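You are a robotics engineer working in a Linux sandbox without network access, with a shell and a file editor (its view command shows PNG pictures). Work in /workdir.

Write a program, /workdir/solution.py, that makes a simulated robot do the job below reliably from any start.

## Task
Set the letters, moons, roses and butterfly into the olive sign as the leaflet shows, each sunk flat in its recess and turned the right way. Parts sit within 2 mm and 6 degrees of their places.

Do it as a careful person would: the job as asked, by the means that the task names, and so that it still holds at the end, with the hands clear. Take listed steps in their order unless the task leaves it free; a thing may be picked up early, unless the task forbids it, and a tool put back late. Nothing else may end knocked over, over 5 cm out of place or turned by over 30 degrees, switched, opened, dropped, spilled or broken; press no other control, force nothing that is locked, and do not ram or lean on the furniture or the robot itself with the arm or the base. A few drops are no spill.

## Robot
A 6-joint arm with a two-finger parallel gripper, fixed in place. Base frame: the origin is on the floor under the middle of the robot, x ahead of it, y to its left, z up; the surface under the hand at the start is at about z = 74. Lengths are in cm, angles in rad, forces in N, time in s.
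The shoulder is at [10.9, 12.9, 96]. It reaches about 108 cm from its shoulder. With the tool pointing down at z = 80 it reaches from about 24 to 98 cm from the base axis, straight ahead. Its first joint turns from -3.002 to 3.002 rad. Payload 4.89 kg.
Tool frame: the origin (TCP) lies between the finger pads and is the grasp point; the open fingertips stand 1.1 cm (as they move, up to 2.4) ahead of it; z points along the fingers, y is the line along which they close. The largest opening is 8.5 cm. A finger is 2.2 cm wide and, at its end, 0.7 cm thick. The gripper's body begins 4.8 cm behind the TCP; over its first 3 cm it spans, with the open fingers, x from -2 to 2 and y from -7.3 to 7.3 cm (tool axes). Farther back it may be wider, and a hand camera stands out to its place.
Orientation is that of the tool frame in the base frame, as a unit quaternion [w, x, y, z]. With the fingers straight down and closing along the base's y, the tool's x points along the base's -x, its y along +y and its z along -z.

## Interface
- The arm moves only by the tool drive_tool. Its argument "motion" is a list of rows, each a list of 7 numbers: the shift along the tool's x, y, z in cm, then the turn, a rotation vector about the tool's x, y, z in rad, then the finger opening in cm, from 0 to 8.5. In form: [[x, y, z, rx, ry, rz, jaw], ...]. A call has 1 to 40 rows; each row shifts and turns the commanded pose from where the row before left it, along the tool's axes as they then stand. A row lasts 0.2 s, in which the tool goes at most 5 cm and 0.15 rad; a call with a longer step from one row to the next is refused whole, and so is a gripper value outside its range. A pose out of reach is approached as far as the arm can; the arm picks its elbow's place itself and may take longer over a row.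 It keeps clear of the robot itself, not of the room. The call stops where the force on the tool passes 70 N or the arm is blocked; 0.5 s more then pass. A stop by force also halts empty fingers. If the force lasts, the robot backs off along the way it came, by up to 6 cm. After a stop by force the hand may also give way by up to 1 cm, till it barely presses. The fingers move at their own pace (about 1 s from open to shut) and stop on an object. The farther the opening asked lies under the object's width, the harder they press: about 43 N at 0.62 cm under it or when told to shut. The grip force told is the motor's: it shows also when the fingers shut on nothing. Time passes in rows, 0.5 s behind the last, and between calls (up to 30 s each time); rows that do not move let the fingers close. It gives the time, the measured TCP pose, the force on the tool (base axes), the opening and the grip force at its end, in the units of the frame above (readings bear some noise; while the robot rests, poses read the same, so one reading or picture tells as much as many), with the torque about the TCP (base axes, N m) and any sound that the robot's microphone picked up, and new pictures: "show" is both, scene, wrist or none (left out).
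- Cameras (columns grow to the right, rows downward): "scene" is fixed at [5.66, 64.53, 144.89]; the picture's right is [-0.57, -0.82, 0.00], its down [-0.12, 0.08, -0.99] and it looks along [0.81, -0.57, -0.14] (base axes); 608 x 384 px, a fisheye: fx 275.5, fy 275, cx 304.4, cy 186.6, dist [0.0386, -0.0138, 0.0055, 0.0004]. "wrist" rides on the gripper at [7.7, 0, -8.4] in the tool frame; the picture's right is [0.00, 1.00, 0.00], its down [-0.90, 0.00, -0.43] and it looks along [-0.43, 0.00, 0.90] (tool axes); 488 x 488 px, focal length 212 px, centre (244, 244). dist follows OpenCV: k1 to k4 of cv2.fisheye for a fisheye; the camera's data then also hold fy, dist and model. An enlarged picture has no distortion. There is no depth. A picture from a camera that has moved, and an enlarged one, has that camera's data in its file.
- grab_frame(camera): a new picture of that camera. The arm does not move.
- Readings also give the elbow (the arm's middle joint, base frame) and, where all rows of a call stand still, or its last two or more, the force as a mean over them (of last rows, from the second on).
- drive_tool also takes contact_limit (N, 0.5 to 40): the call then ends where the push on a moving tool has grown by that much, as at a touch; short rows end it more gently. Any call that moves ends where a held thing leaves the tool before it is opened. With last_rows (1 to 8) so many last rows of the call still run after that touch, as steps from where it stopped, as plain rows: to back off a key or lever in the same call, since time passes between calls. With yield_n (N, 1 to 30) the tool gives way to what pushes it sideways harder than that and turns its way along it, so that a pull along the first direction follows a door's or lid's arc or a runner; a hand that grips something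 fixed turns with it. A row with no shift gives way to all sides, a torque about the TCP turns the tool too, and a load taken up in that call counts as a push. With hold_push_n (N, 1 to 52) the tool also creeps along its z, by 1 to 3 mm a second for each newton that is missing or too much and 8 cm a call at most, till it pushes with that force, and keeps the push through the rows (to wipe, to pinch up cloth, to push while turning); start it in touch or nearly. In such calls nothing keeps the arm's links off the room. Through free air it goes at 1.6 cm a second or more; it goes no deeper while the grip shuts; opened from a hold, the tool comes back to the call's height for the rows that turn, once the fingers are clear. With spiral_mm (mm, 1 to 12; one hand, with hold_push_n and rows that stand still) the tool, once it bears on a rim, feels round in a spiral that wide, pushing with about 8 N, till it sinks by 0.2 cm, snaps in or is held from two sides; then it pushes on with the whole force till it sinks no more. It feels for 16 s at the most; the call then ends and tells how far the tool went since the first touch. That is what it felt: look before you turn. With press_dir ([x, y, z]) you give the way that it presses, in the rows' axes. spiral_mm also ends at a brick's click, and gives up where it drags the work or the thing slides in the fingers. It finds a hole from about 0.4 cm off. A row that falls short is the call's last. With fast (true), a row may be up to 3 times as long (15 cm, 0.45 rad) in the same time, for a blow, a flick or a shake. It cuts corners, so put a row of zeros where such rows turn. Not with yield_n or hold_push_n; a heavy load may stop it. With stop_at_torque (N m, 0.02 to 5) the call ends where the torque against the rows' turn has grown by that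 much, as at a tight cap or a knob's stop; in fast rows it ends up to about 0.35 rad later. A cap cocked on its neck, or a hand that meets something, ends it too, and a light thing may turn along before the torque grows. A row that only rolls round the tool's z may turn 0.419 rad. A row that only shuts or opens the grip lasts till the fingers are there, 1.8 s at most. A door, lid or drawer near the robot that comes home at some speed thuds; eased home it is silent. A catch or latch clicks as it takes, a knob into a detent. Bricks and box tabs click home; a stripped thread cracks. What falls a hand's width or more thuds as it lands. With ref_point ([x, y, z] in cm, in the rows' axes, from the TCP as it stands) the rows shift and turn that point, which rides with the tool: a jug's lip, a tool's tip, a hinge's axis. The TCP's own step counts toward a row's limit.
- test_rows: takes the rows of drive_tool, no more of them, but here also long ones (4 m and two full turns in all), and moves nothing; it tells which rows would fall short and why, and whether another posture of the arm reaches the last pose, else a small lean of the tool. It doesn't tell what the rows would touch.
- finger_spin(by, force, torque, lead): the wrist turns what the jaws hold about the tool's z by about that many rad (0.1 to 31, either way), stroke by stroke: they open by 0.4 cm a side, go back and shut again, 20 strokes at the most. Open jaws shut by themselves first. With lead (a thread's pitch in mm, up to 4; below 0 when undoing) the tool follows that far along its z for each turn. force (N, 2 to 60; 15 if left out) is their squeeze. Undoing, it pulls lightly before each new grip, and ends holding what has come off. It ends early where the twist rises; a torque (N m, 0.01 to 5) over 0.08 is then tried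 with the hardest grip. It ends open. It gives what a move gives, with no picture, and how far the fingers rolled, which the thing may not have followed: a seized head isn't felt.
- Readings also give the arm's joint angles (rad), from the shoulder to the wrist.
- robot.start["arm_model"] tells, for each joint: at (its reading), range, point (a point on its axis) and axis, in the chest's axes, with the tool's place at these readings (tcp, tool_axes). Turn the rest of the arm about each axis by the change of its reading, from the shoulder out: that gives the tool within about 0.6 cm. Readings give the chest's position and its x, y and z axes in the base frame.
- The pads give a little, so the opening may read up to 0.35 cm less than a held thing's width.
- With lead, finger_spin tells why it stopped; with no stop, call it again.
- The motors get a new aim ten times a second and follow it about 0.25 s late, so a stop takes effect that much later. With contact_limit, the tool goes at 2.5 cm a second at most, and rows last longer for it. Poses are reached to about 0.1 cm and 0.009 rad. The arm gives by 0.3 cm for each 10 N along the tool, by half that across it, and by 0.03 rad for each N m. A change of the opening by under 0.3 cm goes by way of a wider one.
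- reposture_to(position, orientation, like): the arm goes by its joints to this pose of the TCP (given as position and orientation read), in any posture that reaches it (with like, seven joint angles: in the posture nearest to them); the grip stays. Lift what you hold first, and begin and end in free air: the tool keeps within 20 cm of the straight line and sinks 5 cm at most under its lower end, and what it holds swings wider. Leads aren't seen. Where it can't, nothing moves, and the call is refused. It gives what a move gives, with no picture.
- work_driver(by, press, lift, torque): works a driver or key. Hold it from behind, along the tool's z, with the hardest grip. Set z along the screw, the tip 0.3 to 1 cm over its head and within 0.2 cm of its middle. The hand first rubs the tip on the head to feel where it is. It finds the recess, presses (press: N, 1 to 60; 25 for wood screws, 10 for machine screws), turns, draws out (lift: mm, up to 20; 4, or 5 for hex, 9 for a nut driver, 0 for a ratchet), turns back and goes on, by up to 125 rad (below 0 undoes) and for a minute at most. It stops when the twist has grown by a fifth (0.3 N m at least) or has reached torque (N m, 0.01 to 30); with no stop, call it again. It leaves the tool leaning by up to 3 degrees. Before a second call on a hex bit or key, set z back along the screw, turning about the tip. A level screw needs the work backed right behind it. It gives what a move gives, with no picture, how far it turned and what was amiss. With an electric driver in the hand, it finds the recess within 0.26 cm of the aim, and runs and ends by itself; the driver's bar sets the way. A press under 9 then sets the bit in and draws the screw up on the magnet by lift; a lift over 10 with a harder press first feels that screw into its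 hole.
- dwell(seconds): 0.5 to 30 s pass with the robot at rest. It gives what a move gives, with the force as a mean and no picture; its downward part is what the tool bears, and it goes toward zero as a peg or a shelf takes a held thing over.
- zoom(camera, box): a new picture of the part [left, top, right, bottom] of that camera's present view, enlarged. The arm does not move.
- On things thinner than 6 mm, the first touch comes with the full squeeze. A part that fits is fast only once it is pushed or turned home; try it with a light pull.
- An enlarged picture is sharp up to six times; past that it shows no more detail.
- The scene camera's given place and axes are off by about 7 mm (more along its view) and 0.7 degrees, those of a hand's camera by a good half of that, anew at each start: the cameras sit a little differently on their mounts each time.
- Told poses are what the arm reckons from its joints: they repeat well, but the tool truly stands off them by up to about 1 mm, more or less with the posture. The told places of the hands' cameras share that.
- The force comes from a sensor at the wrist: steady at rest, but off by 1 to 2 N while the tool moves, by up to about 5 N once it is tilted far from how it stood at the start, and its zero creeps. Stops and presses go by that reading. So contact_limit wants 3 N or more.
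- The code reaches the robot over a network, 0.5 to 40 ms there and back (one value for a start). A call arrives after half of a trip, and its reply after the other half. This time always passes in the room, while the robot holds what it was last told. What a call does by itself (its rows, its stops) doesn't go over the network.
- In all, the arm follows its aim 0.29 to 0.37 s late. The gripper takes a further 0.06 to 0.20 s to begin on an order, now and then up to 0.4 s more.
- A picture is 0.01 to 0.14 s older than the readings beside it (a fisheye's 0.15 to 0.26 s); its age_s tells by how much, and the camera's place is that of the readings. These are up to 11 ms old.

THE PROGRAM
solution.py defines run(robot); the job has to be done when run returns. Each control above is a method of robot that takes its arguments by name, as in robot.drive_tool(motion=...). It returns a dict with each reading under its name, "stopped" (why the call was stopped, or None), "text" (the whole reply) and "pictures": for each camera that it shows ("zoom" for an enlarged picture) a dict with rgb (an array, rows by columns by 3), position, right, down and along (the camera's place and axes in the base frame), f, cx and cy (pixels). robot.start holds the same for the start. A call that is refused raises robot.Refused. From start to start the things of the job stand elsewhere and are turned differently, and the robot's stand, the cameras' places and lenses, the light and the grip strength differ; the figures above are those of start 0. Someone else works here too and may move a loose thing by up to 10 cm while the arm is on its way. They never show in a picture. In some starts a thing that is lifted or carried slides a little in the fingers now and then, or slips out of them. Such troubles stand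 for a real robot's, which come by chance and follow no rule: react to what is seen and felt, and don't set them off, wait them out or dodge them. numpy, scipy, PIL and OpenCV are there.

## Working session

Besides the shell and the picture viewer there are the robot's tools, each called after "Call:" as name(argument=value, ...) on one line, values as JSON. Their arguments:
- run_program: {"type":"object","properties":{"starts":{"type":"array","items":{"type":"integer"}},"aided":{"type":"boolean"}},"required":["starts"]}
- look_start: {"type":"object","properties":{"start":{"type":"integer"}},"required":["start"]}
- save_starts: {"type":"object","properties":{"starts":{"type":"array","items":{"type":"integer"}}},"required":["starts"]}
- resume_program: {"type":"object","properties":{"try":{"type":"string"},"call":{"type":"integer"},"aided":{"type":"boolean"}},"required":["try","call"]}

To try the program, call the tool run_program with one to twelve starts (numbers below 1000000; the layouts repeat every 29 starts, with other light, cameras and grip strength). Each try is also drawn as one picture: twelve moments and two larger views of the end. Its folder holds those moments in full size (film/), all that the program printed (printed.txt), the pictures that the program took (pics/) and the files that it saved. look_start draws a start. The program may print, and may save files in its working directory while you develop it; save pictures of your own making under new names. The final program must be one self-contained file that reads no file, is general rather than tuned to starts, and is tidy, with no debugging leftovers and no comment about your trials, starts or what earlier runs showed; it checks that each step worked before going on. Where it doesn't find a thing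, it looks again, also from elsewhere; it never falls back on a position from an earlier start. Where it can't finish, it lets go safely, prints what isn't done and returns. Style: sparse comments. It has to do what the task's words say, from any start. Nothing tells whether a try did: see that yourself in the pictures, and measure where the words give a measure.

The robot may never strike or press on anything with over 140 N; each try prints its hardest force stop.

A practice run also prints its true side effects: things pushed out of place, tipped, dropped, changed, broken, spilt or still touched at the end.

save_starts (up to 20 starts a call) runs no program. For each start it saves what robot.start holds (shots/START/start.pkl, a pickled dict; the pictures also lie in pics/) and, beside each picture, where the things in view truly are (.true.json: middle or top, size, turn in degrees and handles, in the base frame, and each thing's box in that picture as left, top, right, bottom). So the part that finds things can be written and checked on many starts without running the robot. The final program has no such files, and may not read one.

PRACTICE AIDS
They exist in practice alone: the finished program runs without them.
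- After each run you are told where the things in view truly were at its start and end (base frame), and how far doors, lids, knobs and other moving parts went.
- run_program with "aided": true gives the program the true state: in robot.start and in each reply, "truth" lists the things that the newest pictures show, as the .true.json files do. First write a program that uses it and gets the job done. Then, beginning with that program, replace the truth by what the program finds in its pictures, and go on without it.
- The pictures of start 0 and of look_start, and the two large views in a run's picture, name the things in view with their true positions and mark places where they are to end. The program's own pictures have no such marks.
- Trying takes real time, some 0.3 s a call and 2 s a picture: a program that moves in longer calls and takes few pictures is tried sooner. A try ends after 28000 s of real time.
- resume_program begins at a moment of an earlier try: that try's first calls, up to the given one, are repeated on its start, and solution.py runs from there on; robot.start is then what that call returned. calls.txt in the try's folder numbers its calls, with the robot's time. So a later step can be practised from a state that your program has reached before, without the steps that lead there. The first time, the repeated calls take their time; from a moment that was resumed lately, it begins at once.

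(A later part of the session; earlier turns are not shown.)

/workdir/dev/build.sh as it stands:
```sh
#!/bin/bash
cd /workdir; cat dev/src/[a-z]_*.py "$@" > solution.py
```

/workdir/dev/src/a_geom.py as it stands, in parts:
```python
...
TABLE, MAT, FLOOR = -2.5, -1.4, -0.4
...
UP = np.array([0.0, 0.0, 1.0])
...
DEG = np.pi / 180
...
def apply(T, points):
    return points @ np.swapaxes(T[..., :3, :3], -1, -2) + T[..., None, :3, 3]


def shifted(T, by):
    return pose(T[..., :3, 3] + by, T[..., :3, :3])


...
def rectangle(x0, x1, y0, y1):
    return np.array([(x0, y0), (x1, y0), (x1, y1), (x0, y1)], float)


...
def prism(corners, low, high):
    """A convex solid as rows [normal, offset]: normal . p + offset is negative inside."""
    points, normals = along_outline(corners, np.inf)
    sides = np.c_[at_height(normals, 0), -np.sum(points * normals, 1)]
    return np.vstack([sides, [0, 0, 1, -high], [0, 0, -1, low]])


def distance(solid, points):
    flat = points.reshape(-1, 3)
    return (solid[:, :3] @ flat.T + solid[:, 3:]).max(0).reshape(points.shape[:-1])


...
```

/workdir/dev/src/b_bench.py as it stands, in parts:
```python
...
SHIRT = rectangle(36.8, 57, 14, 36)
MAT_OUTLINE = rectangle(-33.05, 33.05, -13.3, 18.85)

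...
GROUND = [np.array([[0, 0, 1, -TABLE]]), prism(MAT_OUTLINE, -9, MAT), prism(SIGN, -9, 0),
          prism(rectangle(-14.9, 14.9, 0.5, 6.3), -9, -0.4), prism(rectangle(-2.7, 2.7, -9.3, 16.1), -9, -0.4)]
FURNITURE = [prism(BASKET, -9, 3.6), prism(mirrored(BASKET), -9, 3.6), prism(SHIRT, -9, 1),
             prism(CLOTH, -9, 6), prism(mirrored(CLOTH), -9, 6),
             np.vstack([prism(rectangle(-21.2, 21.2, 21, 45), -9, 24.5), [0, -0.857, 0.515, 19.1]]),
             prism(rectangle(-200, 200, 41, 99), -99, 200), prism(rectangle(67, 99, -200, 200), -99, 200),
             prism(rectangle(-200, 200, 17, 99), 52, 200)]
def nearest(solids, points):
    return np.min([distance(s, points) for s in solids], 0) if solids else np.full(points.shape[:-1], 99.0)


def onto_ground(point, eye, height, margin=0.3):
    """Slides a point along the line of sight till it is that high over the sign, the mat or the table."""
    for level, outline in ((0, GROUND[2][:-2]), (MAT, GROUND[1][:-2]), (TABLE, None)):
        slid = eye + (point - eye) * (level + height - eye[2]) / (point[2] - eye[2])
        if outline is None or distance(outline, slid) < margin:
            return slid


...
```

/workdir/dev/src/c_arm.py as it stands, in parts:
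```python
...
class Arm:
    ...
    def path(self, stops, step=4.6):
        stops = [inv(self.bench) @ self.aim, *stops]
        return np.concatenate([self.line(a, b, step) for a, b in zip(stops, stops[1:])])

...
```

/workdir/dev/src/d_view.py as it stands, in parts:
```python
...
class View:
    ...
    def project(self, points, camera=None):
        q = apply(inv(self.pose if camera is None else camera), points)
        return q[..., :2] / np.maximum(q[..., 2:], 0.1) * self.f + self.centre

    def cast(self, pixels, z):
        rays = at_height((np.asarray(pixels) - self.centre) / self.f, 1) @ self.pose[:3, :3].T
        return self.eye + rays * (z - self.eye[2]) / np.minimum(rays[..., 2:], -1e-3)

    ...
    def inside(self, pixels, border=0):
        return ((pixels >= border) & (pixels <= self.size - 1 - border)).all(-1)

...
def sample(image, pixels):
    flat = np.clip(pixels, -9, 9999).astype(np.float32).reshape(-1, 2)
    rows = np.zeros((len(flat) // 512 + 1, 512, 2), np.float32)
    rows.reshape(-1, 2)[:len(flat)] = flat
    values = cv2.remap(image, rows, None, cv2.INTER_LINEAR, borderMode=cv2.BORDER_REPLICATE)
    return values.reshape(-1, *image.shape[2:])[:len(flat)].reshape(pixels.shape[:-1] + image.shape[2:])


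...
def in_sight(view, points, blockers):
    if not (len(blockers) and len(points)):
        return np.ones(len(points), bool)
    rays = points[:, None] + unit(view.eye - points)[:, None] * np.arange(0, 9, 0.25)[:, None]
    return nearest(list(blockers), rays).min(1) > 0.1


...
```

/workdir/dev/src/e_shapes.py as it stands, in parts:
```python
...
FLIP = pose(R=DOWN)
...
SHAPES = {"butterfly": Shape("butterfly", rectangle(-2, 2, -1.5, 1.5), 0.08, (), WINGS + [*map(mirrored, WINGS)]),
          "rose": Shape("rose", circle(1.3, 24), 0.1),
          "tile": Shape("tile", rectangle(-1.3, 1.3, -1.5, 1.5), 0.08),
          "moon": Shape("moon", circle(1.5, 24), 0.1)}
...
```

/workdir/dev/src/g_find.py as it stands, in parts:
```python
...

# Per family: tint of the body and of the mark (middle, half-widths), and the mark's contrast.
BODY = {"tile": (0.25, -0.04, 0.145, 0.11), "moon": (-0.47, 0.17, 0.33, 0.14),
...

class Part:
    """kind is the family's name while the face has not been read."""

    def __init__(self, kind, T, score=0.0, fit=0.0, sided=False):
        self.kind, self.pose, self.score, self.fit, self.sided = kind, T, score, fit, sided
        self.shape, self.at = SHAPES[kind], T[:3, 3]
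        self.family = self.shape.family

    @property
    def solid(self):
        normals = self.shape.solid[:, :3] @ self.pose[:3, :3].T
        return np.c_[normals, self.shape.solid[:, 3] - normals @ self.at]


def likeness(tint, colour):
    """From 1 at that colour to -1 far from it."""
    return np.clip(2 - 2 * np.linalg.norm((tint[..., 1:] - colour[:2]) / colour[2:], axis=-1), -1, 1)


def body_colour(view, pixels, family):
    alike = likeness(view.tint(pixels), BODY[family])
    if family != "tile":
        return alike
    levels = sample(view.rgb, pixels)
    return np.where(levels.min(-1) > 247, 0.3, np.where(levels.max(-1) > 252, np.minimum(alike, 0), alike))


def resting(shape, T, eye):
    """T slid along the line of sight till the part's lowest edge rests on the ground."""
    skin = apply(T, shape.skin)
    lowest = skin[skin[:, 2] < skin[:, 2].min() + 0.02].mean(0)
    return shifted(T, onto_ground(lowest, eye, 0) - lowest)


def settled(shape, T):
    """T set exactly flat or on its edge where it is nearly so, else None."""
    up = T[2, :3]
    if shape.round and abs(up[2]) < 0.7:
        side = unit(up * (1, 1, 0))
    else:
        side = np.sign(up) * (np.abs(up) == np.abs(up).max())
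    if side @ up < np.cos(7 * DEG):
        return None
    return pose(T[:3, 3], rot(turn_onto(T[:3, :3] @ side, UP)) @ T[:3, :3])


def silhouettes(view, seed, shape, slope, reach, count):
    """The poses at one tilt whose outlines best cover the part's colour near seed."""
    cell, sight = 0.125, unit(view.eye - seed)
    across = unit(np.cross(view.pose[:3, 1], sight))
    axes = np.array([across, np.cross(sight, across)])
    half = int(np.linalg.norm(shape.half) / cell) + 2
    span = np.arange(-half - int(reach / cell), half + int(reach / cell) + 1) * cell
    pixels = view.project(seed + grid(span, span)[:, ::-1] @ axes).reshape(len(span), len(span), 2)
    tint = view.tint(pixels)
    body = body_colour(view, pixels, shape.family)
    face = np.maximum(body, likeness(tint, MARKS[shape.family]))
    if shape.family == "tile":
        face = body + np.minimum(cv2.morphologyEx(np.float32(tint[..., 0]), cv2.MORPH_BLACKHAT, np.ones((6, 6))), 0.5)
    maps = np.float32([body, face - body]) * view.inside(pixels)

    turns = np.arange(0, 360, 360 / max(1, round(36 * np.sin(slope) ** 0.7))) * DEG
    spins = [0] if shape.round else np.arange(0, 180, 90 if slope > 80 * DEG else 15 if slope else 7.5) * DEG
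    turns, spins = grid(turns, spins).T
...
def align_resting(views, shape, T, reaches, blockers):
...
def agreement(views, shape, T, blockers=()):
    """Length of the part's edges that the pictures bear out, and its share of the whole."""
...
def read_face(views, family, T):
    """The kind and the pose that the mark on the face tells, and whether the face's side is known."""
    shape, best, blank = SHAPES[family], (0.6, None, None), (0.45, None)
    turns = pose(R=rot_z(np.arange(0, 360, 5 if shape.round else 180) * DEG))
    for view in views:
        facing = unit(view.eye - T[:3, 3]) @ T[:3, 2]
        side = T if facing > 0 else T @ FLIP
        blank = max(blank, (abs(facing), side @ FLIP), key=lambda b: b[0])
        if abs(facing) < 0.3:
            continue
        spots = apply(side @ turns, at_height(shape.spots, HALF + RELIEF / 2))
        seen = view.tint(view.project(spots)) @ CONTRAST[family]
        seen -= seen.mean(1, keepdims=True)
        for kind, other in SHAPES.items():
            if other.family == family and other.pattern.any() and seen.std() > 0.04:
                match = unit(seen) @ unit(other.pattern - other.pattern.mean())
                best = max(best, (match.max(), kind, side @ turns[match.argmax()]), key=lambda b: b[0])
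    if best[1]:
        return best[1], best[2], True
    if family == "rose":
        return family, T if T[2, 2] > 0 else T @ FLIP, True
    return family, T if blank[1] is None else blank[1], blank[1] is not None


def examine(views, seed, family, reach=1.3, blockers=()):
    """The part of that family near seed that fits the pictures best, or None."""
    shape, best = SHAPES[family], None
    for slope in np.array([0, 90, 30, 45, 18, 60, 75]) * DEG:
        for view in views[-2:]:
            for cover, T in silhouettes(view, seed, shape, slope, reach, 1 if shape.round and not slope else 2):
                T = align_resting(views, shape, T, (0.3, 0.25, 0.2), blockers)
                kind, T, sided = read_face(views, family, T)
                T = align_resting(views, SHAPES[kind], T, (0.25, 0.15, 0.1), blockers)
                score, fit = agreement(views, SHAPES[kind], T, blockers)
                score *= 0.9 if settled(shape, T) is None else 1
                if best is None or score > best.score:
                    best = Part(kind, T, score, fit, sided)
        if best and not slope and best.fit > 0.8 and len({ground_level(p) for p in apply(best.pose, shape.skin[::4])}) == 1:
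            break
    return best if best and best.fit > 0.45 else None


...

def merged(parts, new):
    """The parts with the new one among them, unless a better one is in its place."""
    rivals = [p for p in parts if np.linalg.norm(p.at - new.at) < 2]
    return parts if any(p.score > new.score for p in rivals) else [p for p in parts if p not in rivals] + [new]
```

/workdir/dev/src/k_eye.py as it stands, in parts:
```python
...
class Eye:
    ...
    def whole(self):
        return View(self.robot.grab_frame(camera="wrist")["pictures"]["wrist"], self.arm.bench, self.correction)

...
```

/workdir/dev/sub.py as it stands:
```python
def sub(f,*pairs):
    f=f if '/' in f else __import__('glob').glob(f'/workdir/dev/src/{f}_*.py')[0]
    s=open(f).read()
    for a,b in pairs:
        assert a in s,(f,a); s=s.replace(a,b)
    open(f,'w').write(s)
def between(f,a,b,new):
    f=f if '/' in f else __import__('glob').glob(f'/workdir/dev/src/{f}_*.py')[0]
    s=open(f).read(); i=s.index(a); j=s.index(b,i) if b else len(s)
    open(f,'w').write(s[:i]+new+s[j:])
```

View /workdir/dev/m1.png

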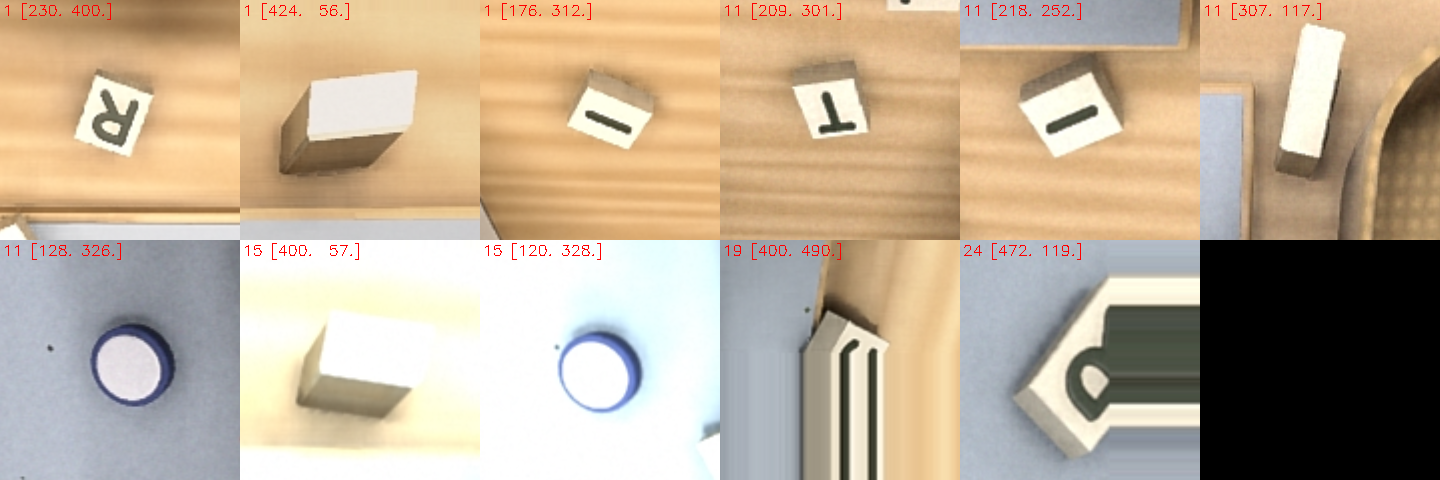

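View /workdir/dev/m2.png

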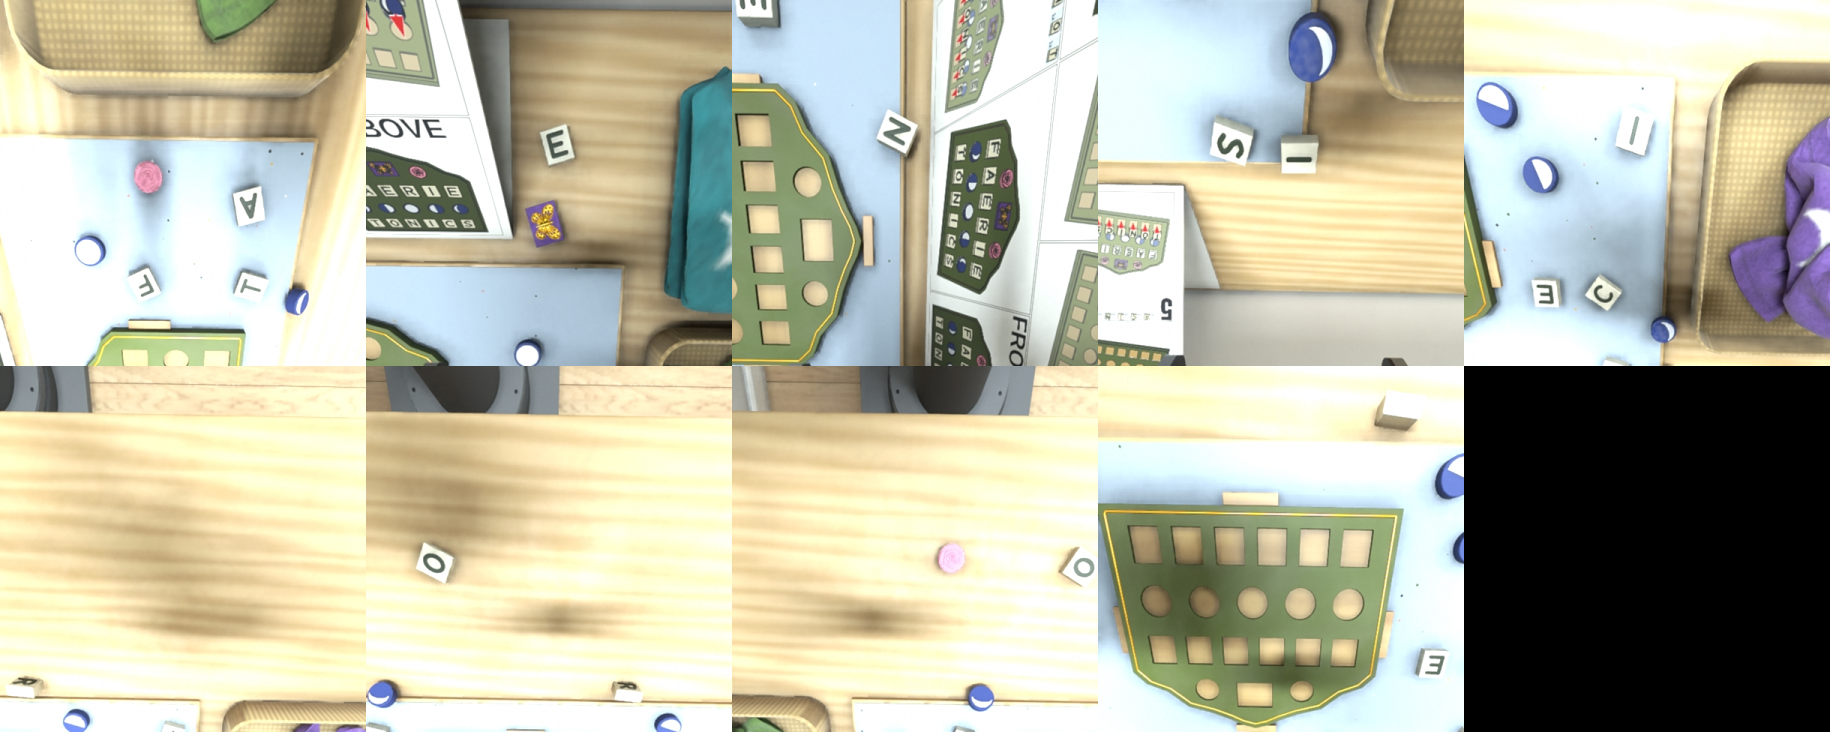

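```bash
cd /workdir; python - <<'E'
import sys; sys.path.insert(0,'dev')
from sub import *
between('g','# Per family','class Part','''# Per family: the body's tint (middle and half-widths), and the way the mark's tint differs from it.
BODY = {"tile": (0.25, -0.04, 0.145, 0.11), "moon": (-0.47, 0.17, 0.38, 0.19),
        "rose": (0.33, 0.3, 0.36, 0.21), "butterfly": (-0.15, 0.5, 0.35, 0.27)}
CONTRAST = {"tile": (-1, 0, 0), "moon": (1, 0.5, 0), "rose": (0, 0, 0), "butterfly": (0, 0.6, 0)}


''')
between('g','def body_colour','def resting','''def morph(image, operation, cells):
    disc = cv2.getStructuringElement(cv2.MORPH_ELLIPSE, (int(cells) | 1,) * 2)
    return cv2.morphologyEx(np.float32(image), operation, disc)


def colour_maps(view, pixels, family, cell):
    """How like the family's body and how like its face each of a grid of pixels is."""
    tint = view.tint(pixels)
    body = likeness(tint, BODY[family])
    if family != "tile":
        return body, morph(body, cv2.MORPH_CLOSE, 2.7 / cell)
    # Where the picture is burnt out, a tile is known by being paler than what surrounds it.
    level = sample(view.rgb, pixels).max(-1)
    paler = morph(sample(view.log, pixels).min(-1), cv2.MORPH_TOPHAT, 4 / cell)
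    pale = np.clip(np.minimum(12 * paler - 1.2, 4 - 10 * tint[..., 1]), -0.3, 1)
    body = np.select([level > 250, level > 215], [pale, np.maximum(body, pale)], body)
    body = np.where(tint[..., 0] < np.median(view.log) - 1, np.minimum(body, 0), body)
    letter = np.minimum(morph(tint[..., 0], cv2.MORPH_BLACKHAT, 0.75 / cell), 0.5)
    return body, np.where(np.abs(tint[..., 1] - 0.2) < 0.2, np.maximum(body, 2.5 * letter) + letter, body)


''')
between('g','    tint = view.tint(pixels)\n    body = body_colour','    maps = ','    body, face = colour_maps(view, pixels, shape.family, cell)\n')
sub('g',('''        blank = max(blank, (abs(facing), side @ FLIP), key=lambda b: b[0])
''',''),('''        for kind, other in SHAPES.items():
''','''        if seen.std() < 0.15:
            blank = max(blank, (abs(facing), side @ FLIP), key=lambda b: b[0])
        for kind, other in SHAPES.items():
'''))
between('g','def examine','def merged','''def examine(views, seed, family, placed=(), reach=1.3):
    """The part of that family near seed that fits the pictures best, or None."""
    shape, best, blockers = SHAPES[family], None, FURNITURE[:2]
    for slope in np.array([0, 90, 30, 45, 18, 60, 75]) * DEG:
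        for view in views[-2:]:
            for cover, T in silhouettes(view, seed, shape, slope, reach, 1 if shape.round and not slope else 2):
                T = align_resting(views, shape, T, (0.3, 0.25, 0.2), blockers)
                kind, T, sided = read_face(views, family, T)
                T = align_resting(views, SHAPES[kind], T, (0.25, 0.15, 0.1), blockers)
                score, fit = agreement(views, SHAPES[kind], T, blockers)
                score += 0.4 * cover
                if settled(shape, T) is None:
                    propped = nearest([*GROUND[1:], *FURNITURE, *placed], apply(T, shape.skin + 0 * UP))
                    score *= 0.9 if np.any((propped < 0.4) & (apply(T, shape.skin)[:, 2] > lowest(shape, T)[2] + 0.3)
                                           & (propped < apply(T, shape.skin)[:, 2] - lowest(shape, T)[2] - 0.1)) else 0.6
                if (best is None or score > best.score) and nearest([*FURNITURE, *placed], T[:3, 3]) > 0.4:
                    best = Part(kind, T, score, fit, sided)
    return best if best and best.fit > 0.45 else None


def colour_spots(view, placed):
    """Where the picture shows a part's colour: rows of (strength, family, point), strongest first."""
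    scale = view.scale(view.cast(view.size / 2, MAT))
    step = max(1, int(scale / 6))
    pixels = np.dstack(np.meshgrid(*(np.arange(0.0, n, step) for n in view.size)))
    cell, spots = step / scale, []
    for family in BODY:
        alike = np.maximum(colour_maps(view, pixels, family, cell)[1], 0)
        share = cv2.GaussianBlur(morph(alike, cv2.MORPH_OPEN, 0.25 / cell), (0, 0), 0.9 / cell)
        peaks = (share >= morph(share, cv2.MORPH_DILATE, 2.4 / cell)) & (share > 0.1)
        for strength, pixel in zip(share[peaks], pixels[peaks]):
            point = onto_ground(view.cast(pixel, MAT), view.eye, 0.9)
            if distance(WORKTOP, point) < 0 and in_sight(view, point[None], FURNITURE)[0] and nearest(placed, point) > 0.3:
                spots.append((strength, family, point))
    return sorted(spots, key=lambda spot: -spot[0])


def parts_in(view, placed):
    """The loose parts that a picture shows whole."""
    found = []
    for _, family, point in colour_spots(view, placed):
        if all(np.linalg.norm(point - p.at) > 1.9 or p.family != family for p in found):
            part = examine([view], point, family, placed)
            if part and view.inside(view.project(apply(part.pose, part.shape.skin))).all():
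                found = merged(found, part)
    return found


''')
between('g','def resting','def settled','''def lowest(shape, T):
    skin = apply(T, shape.skin)
    return skin[skin[:, 2] < skin[:, 2].min() + 0.02].mean(0)


def resting(shape, T, eye):
    """T slid along the line of sight till the part rests on the ground."""
    return shifted(T, onto_ground(lowest(shape, T), eye, 0) - lowest(shape, T))


def propped(shape, T, placed):
    """Whether something higher than the ground under a leaning part touches it."""
    level = lowest(shape, T)[2]
    props = [s for s in GROUND[1:] if -s[-2, 3] > level + 0.3]
    return nearest([*props, *FURNITURE, *placed], apply(T, shape.skin)).min() < 0.35


''')
between('g','                    propped = ','                if (best is None','                    score *= 0.9 if propped(shape, T, placed) else 0.6\n')
sub('b',('MAT_OUTLINE =','WORKTOP = prism(rectangle(-65, 65, -41, 40), -9, 9)\nMAT_OUTLINE ='))
E
dev/build.sh; python dev/t11.py 1 8 11 14 15 18 22 28 19 24
```

```text
1 9s spots 74 parts 22 minfit 0.61  N t90->tile t61 d0.5 y20 f0.89; crescent t90->moon t90 d0.1 y3 f0.61; 
    rest: rose/t0/f0.83 rose/t0/f0.89 tile/t0/f0.51 rose/t90/f0.46 I/t29/f0.84 tile/t58/f0.62
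8 8s spots 59 parts 20 minfit 0.59  F t37->tile t40 d0.5 y174 f0.65; 
    rest: butte/t0/f0.67 rose/t0/f0.81 rose/t42/f0.73 cresc/t33/f0.86
11 10s spots 75 parts 21 minfit 0.64  E t0->tile t90 d0.7 y-164 f0.67; I t0->tile t36 d1.0 y83 f0.71; S t90->tile t76 d0.7 y-98 f0.97; 
    rest: butte/t0/f0.73 rose/t0/f0.89 cresc/t0/f0.83 tile/t180/f0.56 rose/t0/f0.81
14 8s spots 67 parts 20 minfit 0.54  E t90->tile t63 d0.5 y17 f0.86; half t0->half t8 d0.4 y-1 f0.54; 
    rest: rose/t77/f0.83 rose/t0/f0.84 butte/t33/f0.49 cresc/t39/f0.81
15 20s spots 147 parts 29 minfit 0.59  R t90->tile t44 d0.9 y-14 f0.62; MISS I@[-30.  -9.] t0; MISS full@[23.  9.] t0; 
    rest: rose/t0/f0.78 tile/t84/f0.53 butte/t0/f0.68 tile/t125/f0.45 tile/t111/f0.52 tile/t90/f0.50 tile/t90/f0.57 tile/t180/f0.46 moon/t0/f0.80 rose/t0/f0.88 tile/t100/f0.51 tile/t112/f0.60 tile/t78/f0.46 tile/t106/f0.49 tile/t110/f0.50
18 11s spots 89 parts 23 minfit 0.57  A t45->tile t49 d0.4 y-12 f0.57; 
    rest: cresc/t0/f0.84 rose/t0/f0.90 butte/t0/f0.70 tile/t62/f0.65 tile/t80/f0.46 tile/t84/f0.47 rose/t0/f0.84
22 11s spots 82 parts 21 minfit 0.65  
    rest: butte/t0/f0.62 tile/t180/f0.46 rose/t0/f0.83 rose/t34/f0.90 cresc/t31/f0.64
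28 10s spots 76 parts 22 minfit 0.65  
    rest: butte/t0/f0.55 cresc/t0/f0.70 rose/t0/f0.79 tile/t0/f0.67 tile/t180/f0.56 rose/t0/f0.88
19 9s spots 72 parts 20 minfit 0.67  MISS C@[  9. -14.] t26; 
    rest: rose/t0/f0.93 cresc/t0/f0.88 butte/t22/f0.64 rose/t4/f0.92 tile/t90/f0.55
24 8s spots 58 parts 19 minfit 0.70  A t90->tile t90 d0.1 y34 f0.70; MISS R@[-18.   7.] t0; 
    rest: butte/t0/f0.55 rose/t0/f0.80 moon/t90/f0.54 rose/t0/f0.79
```

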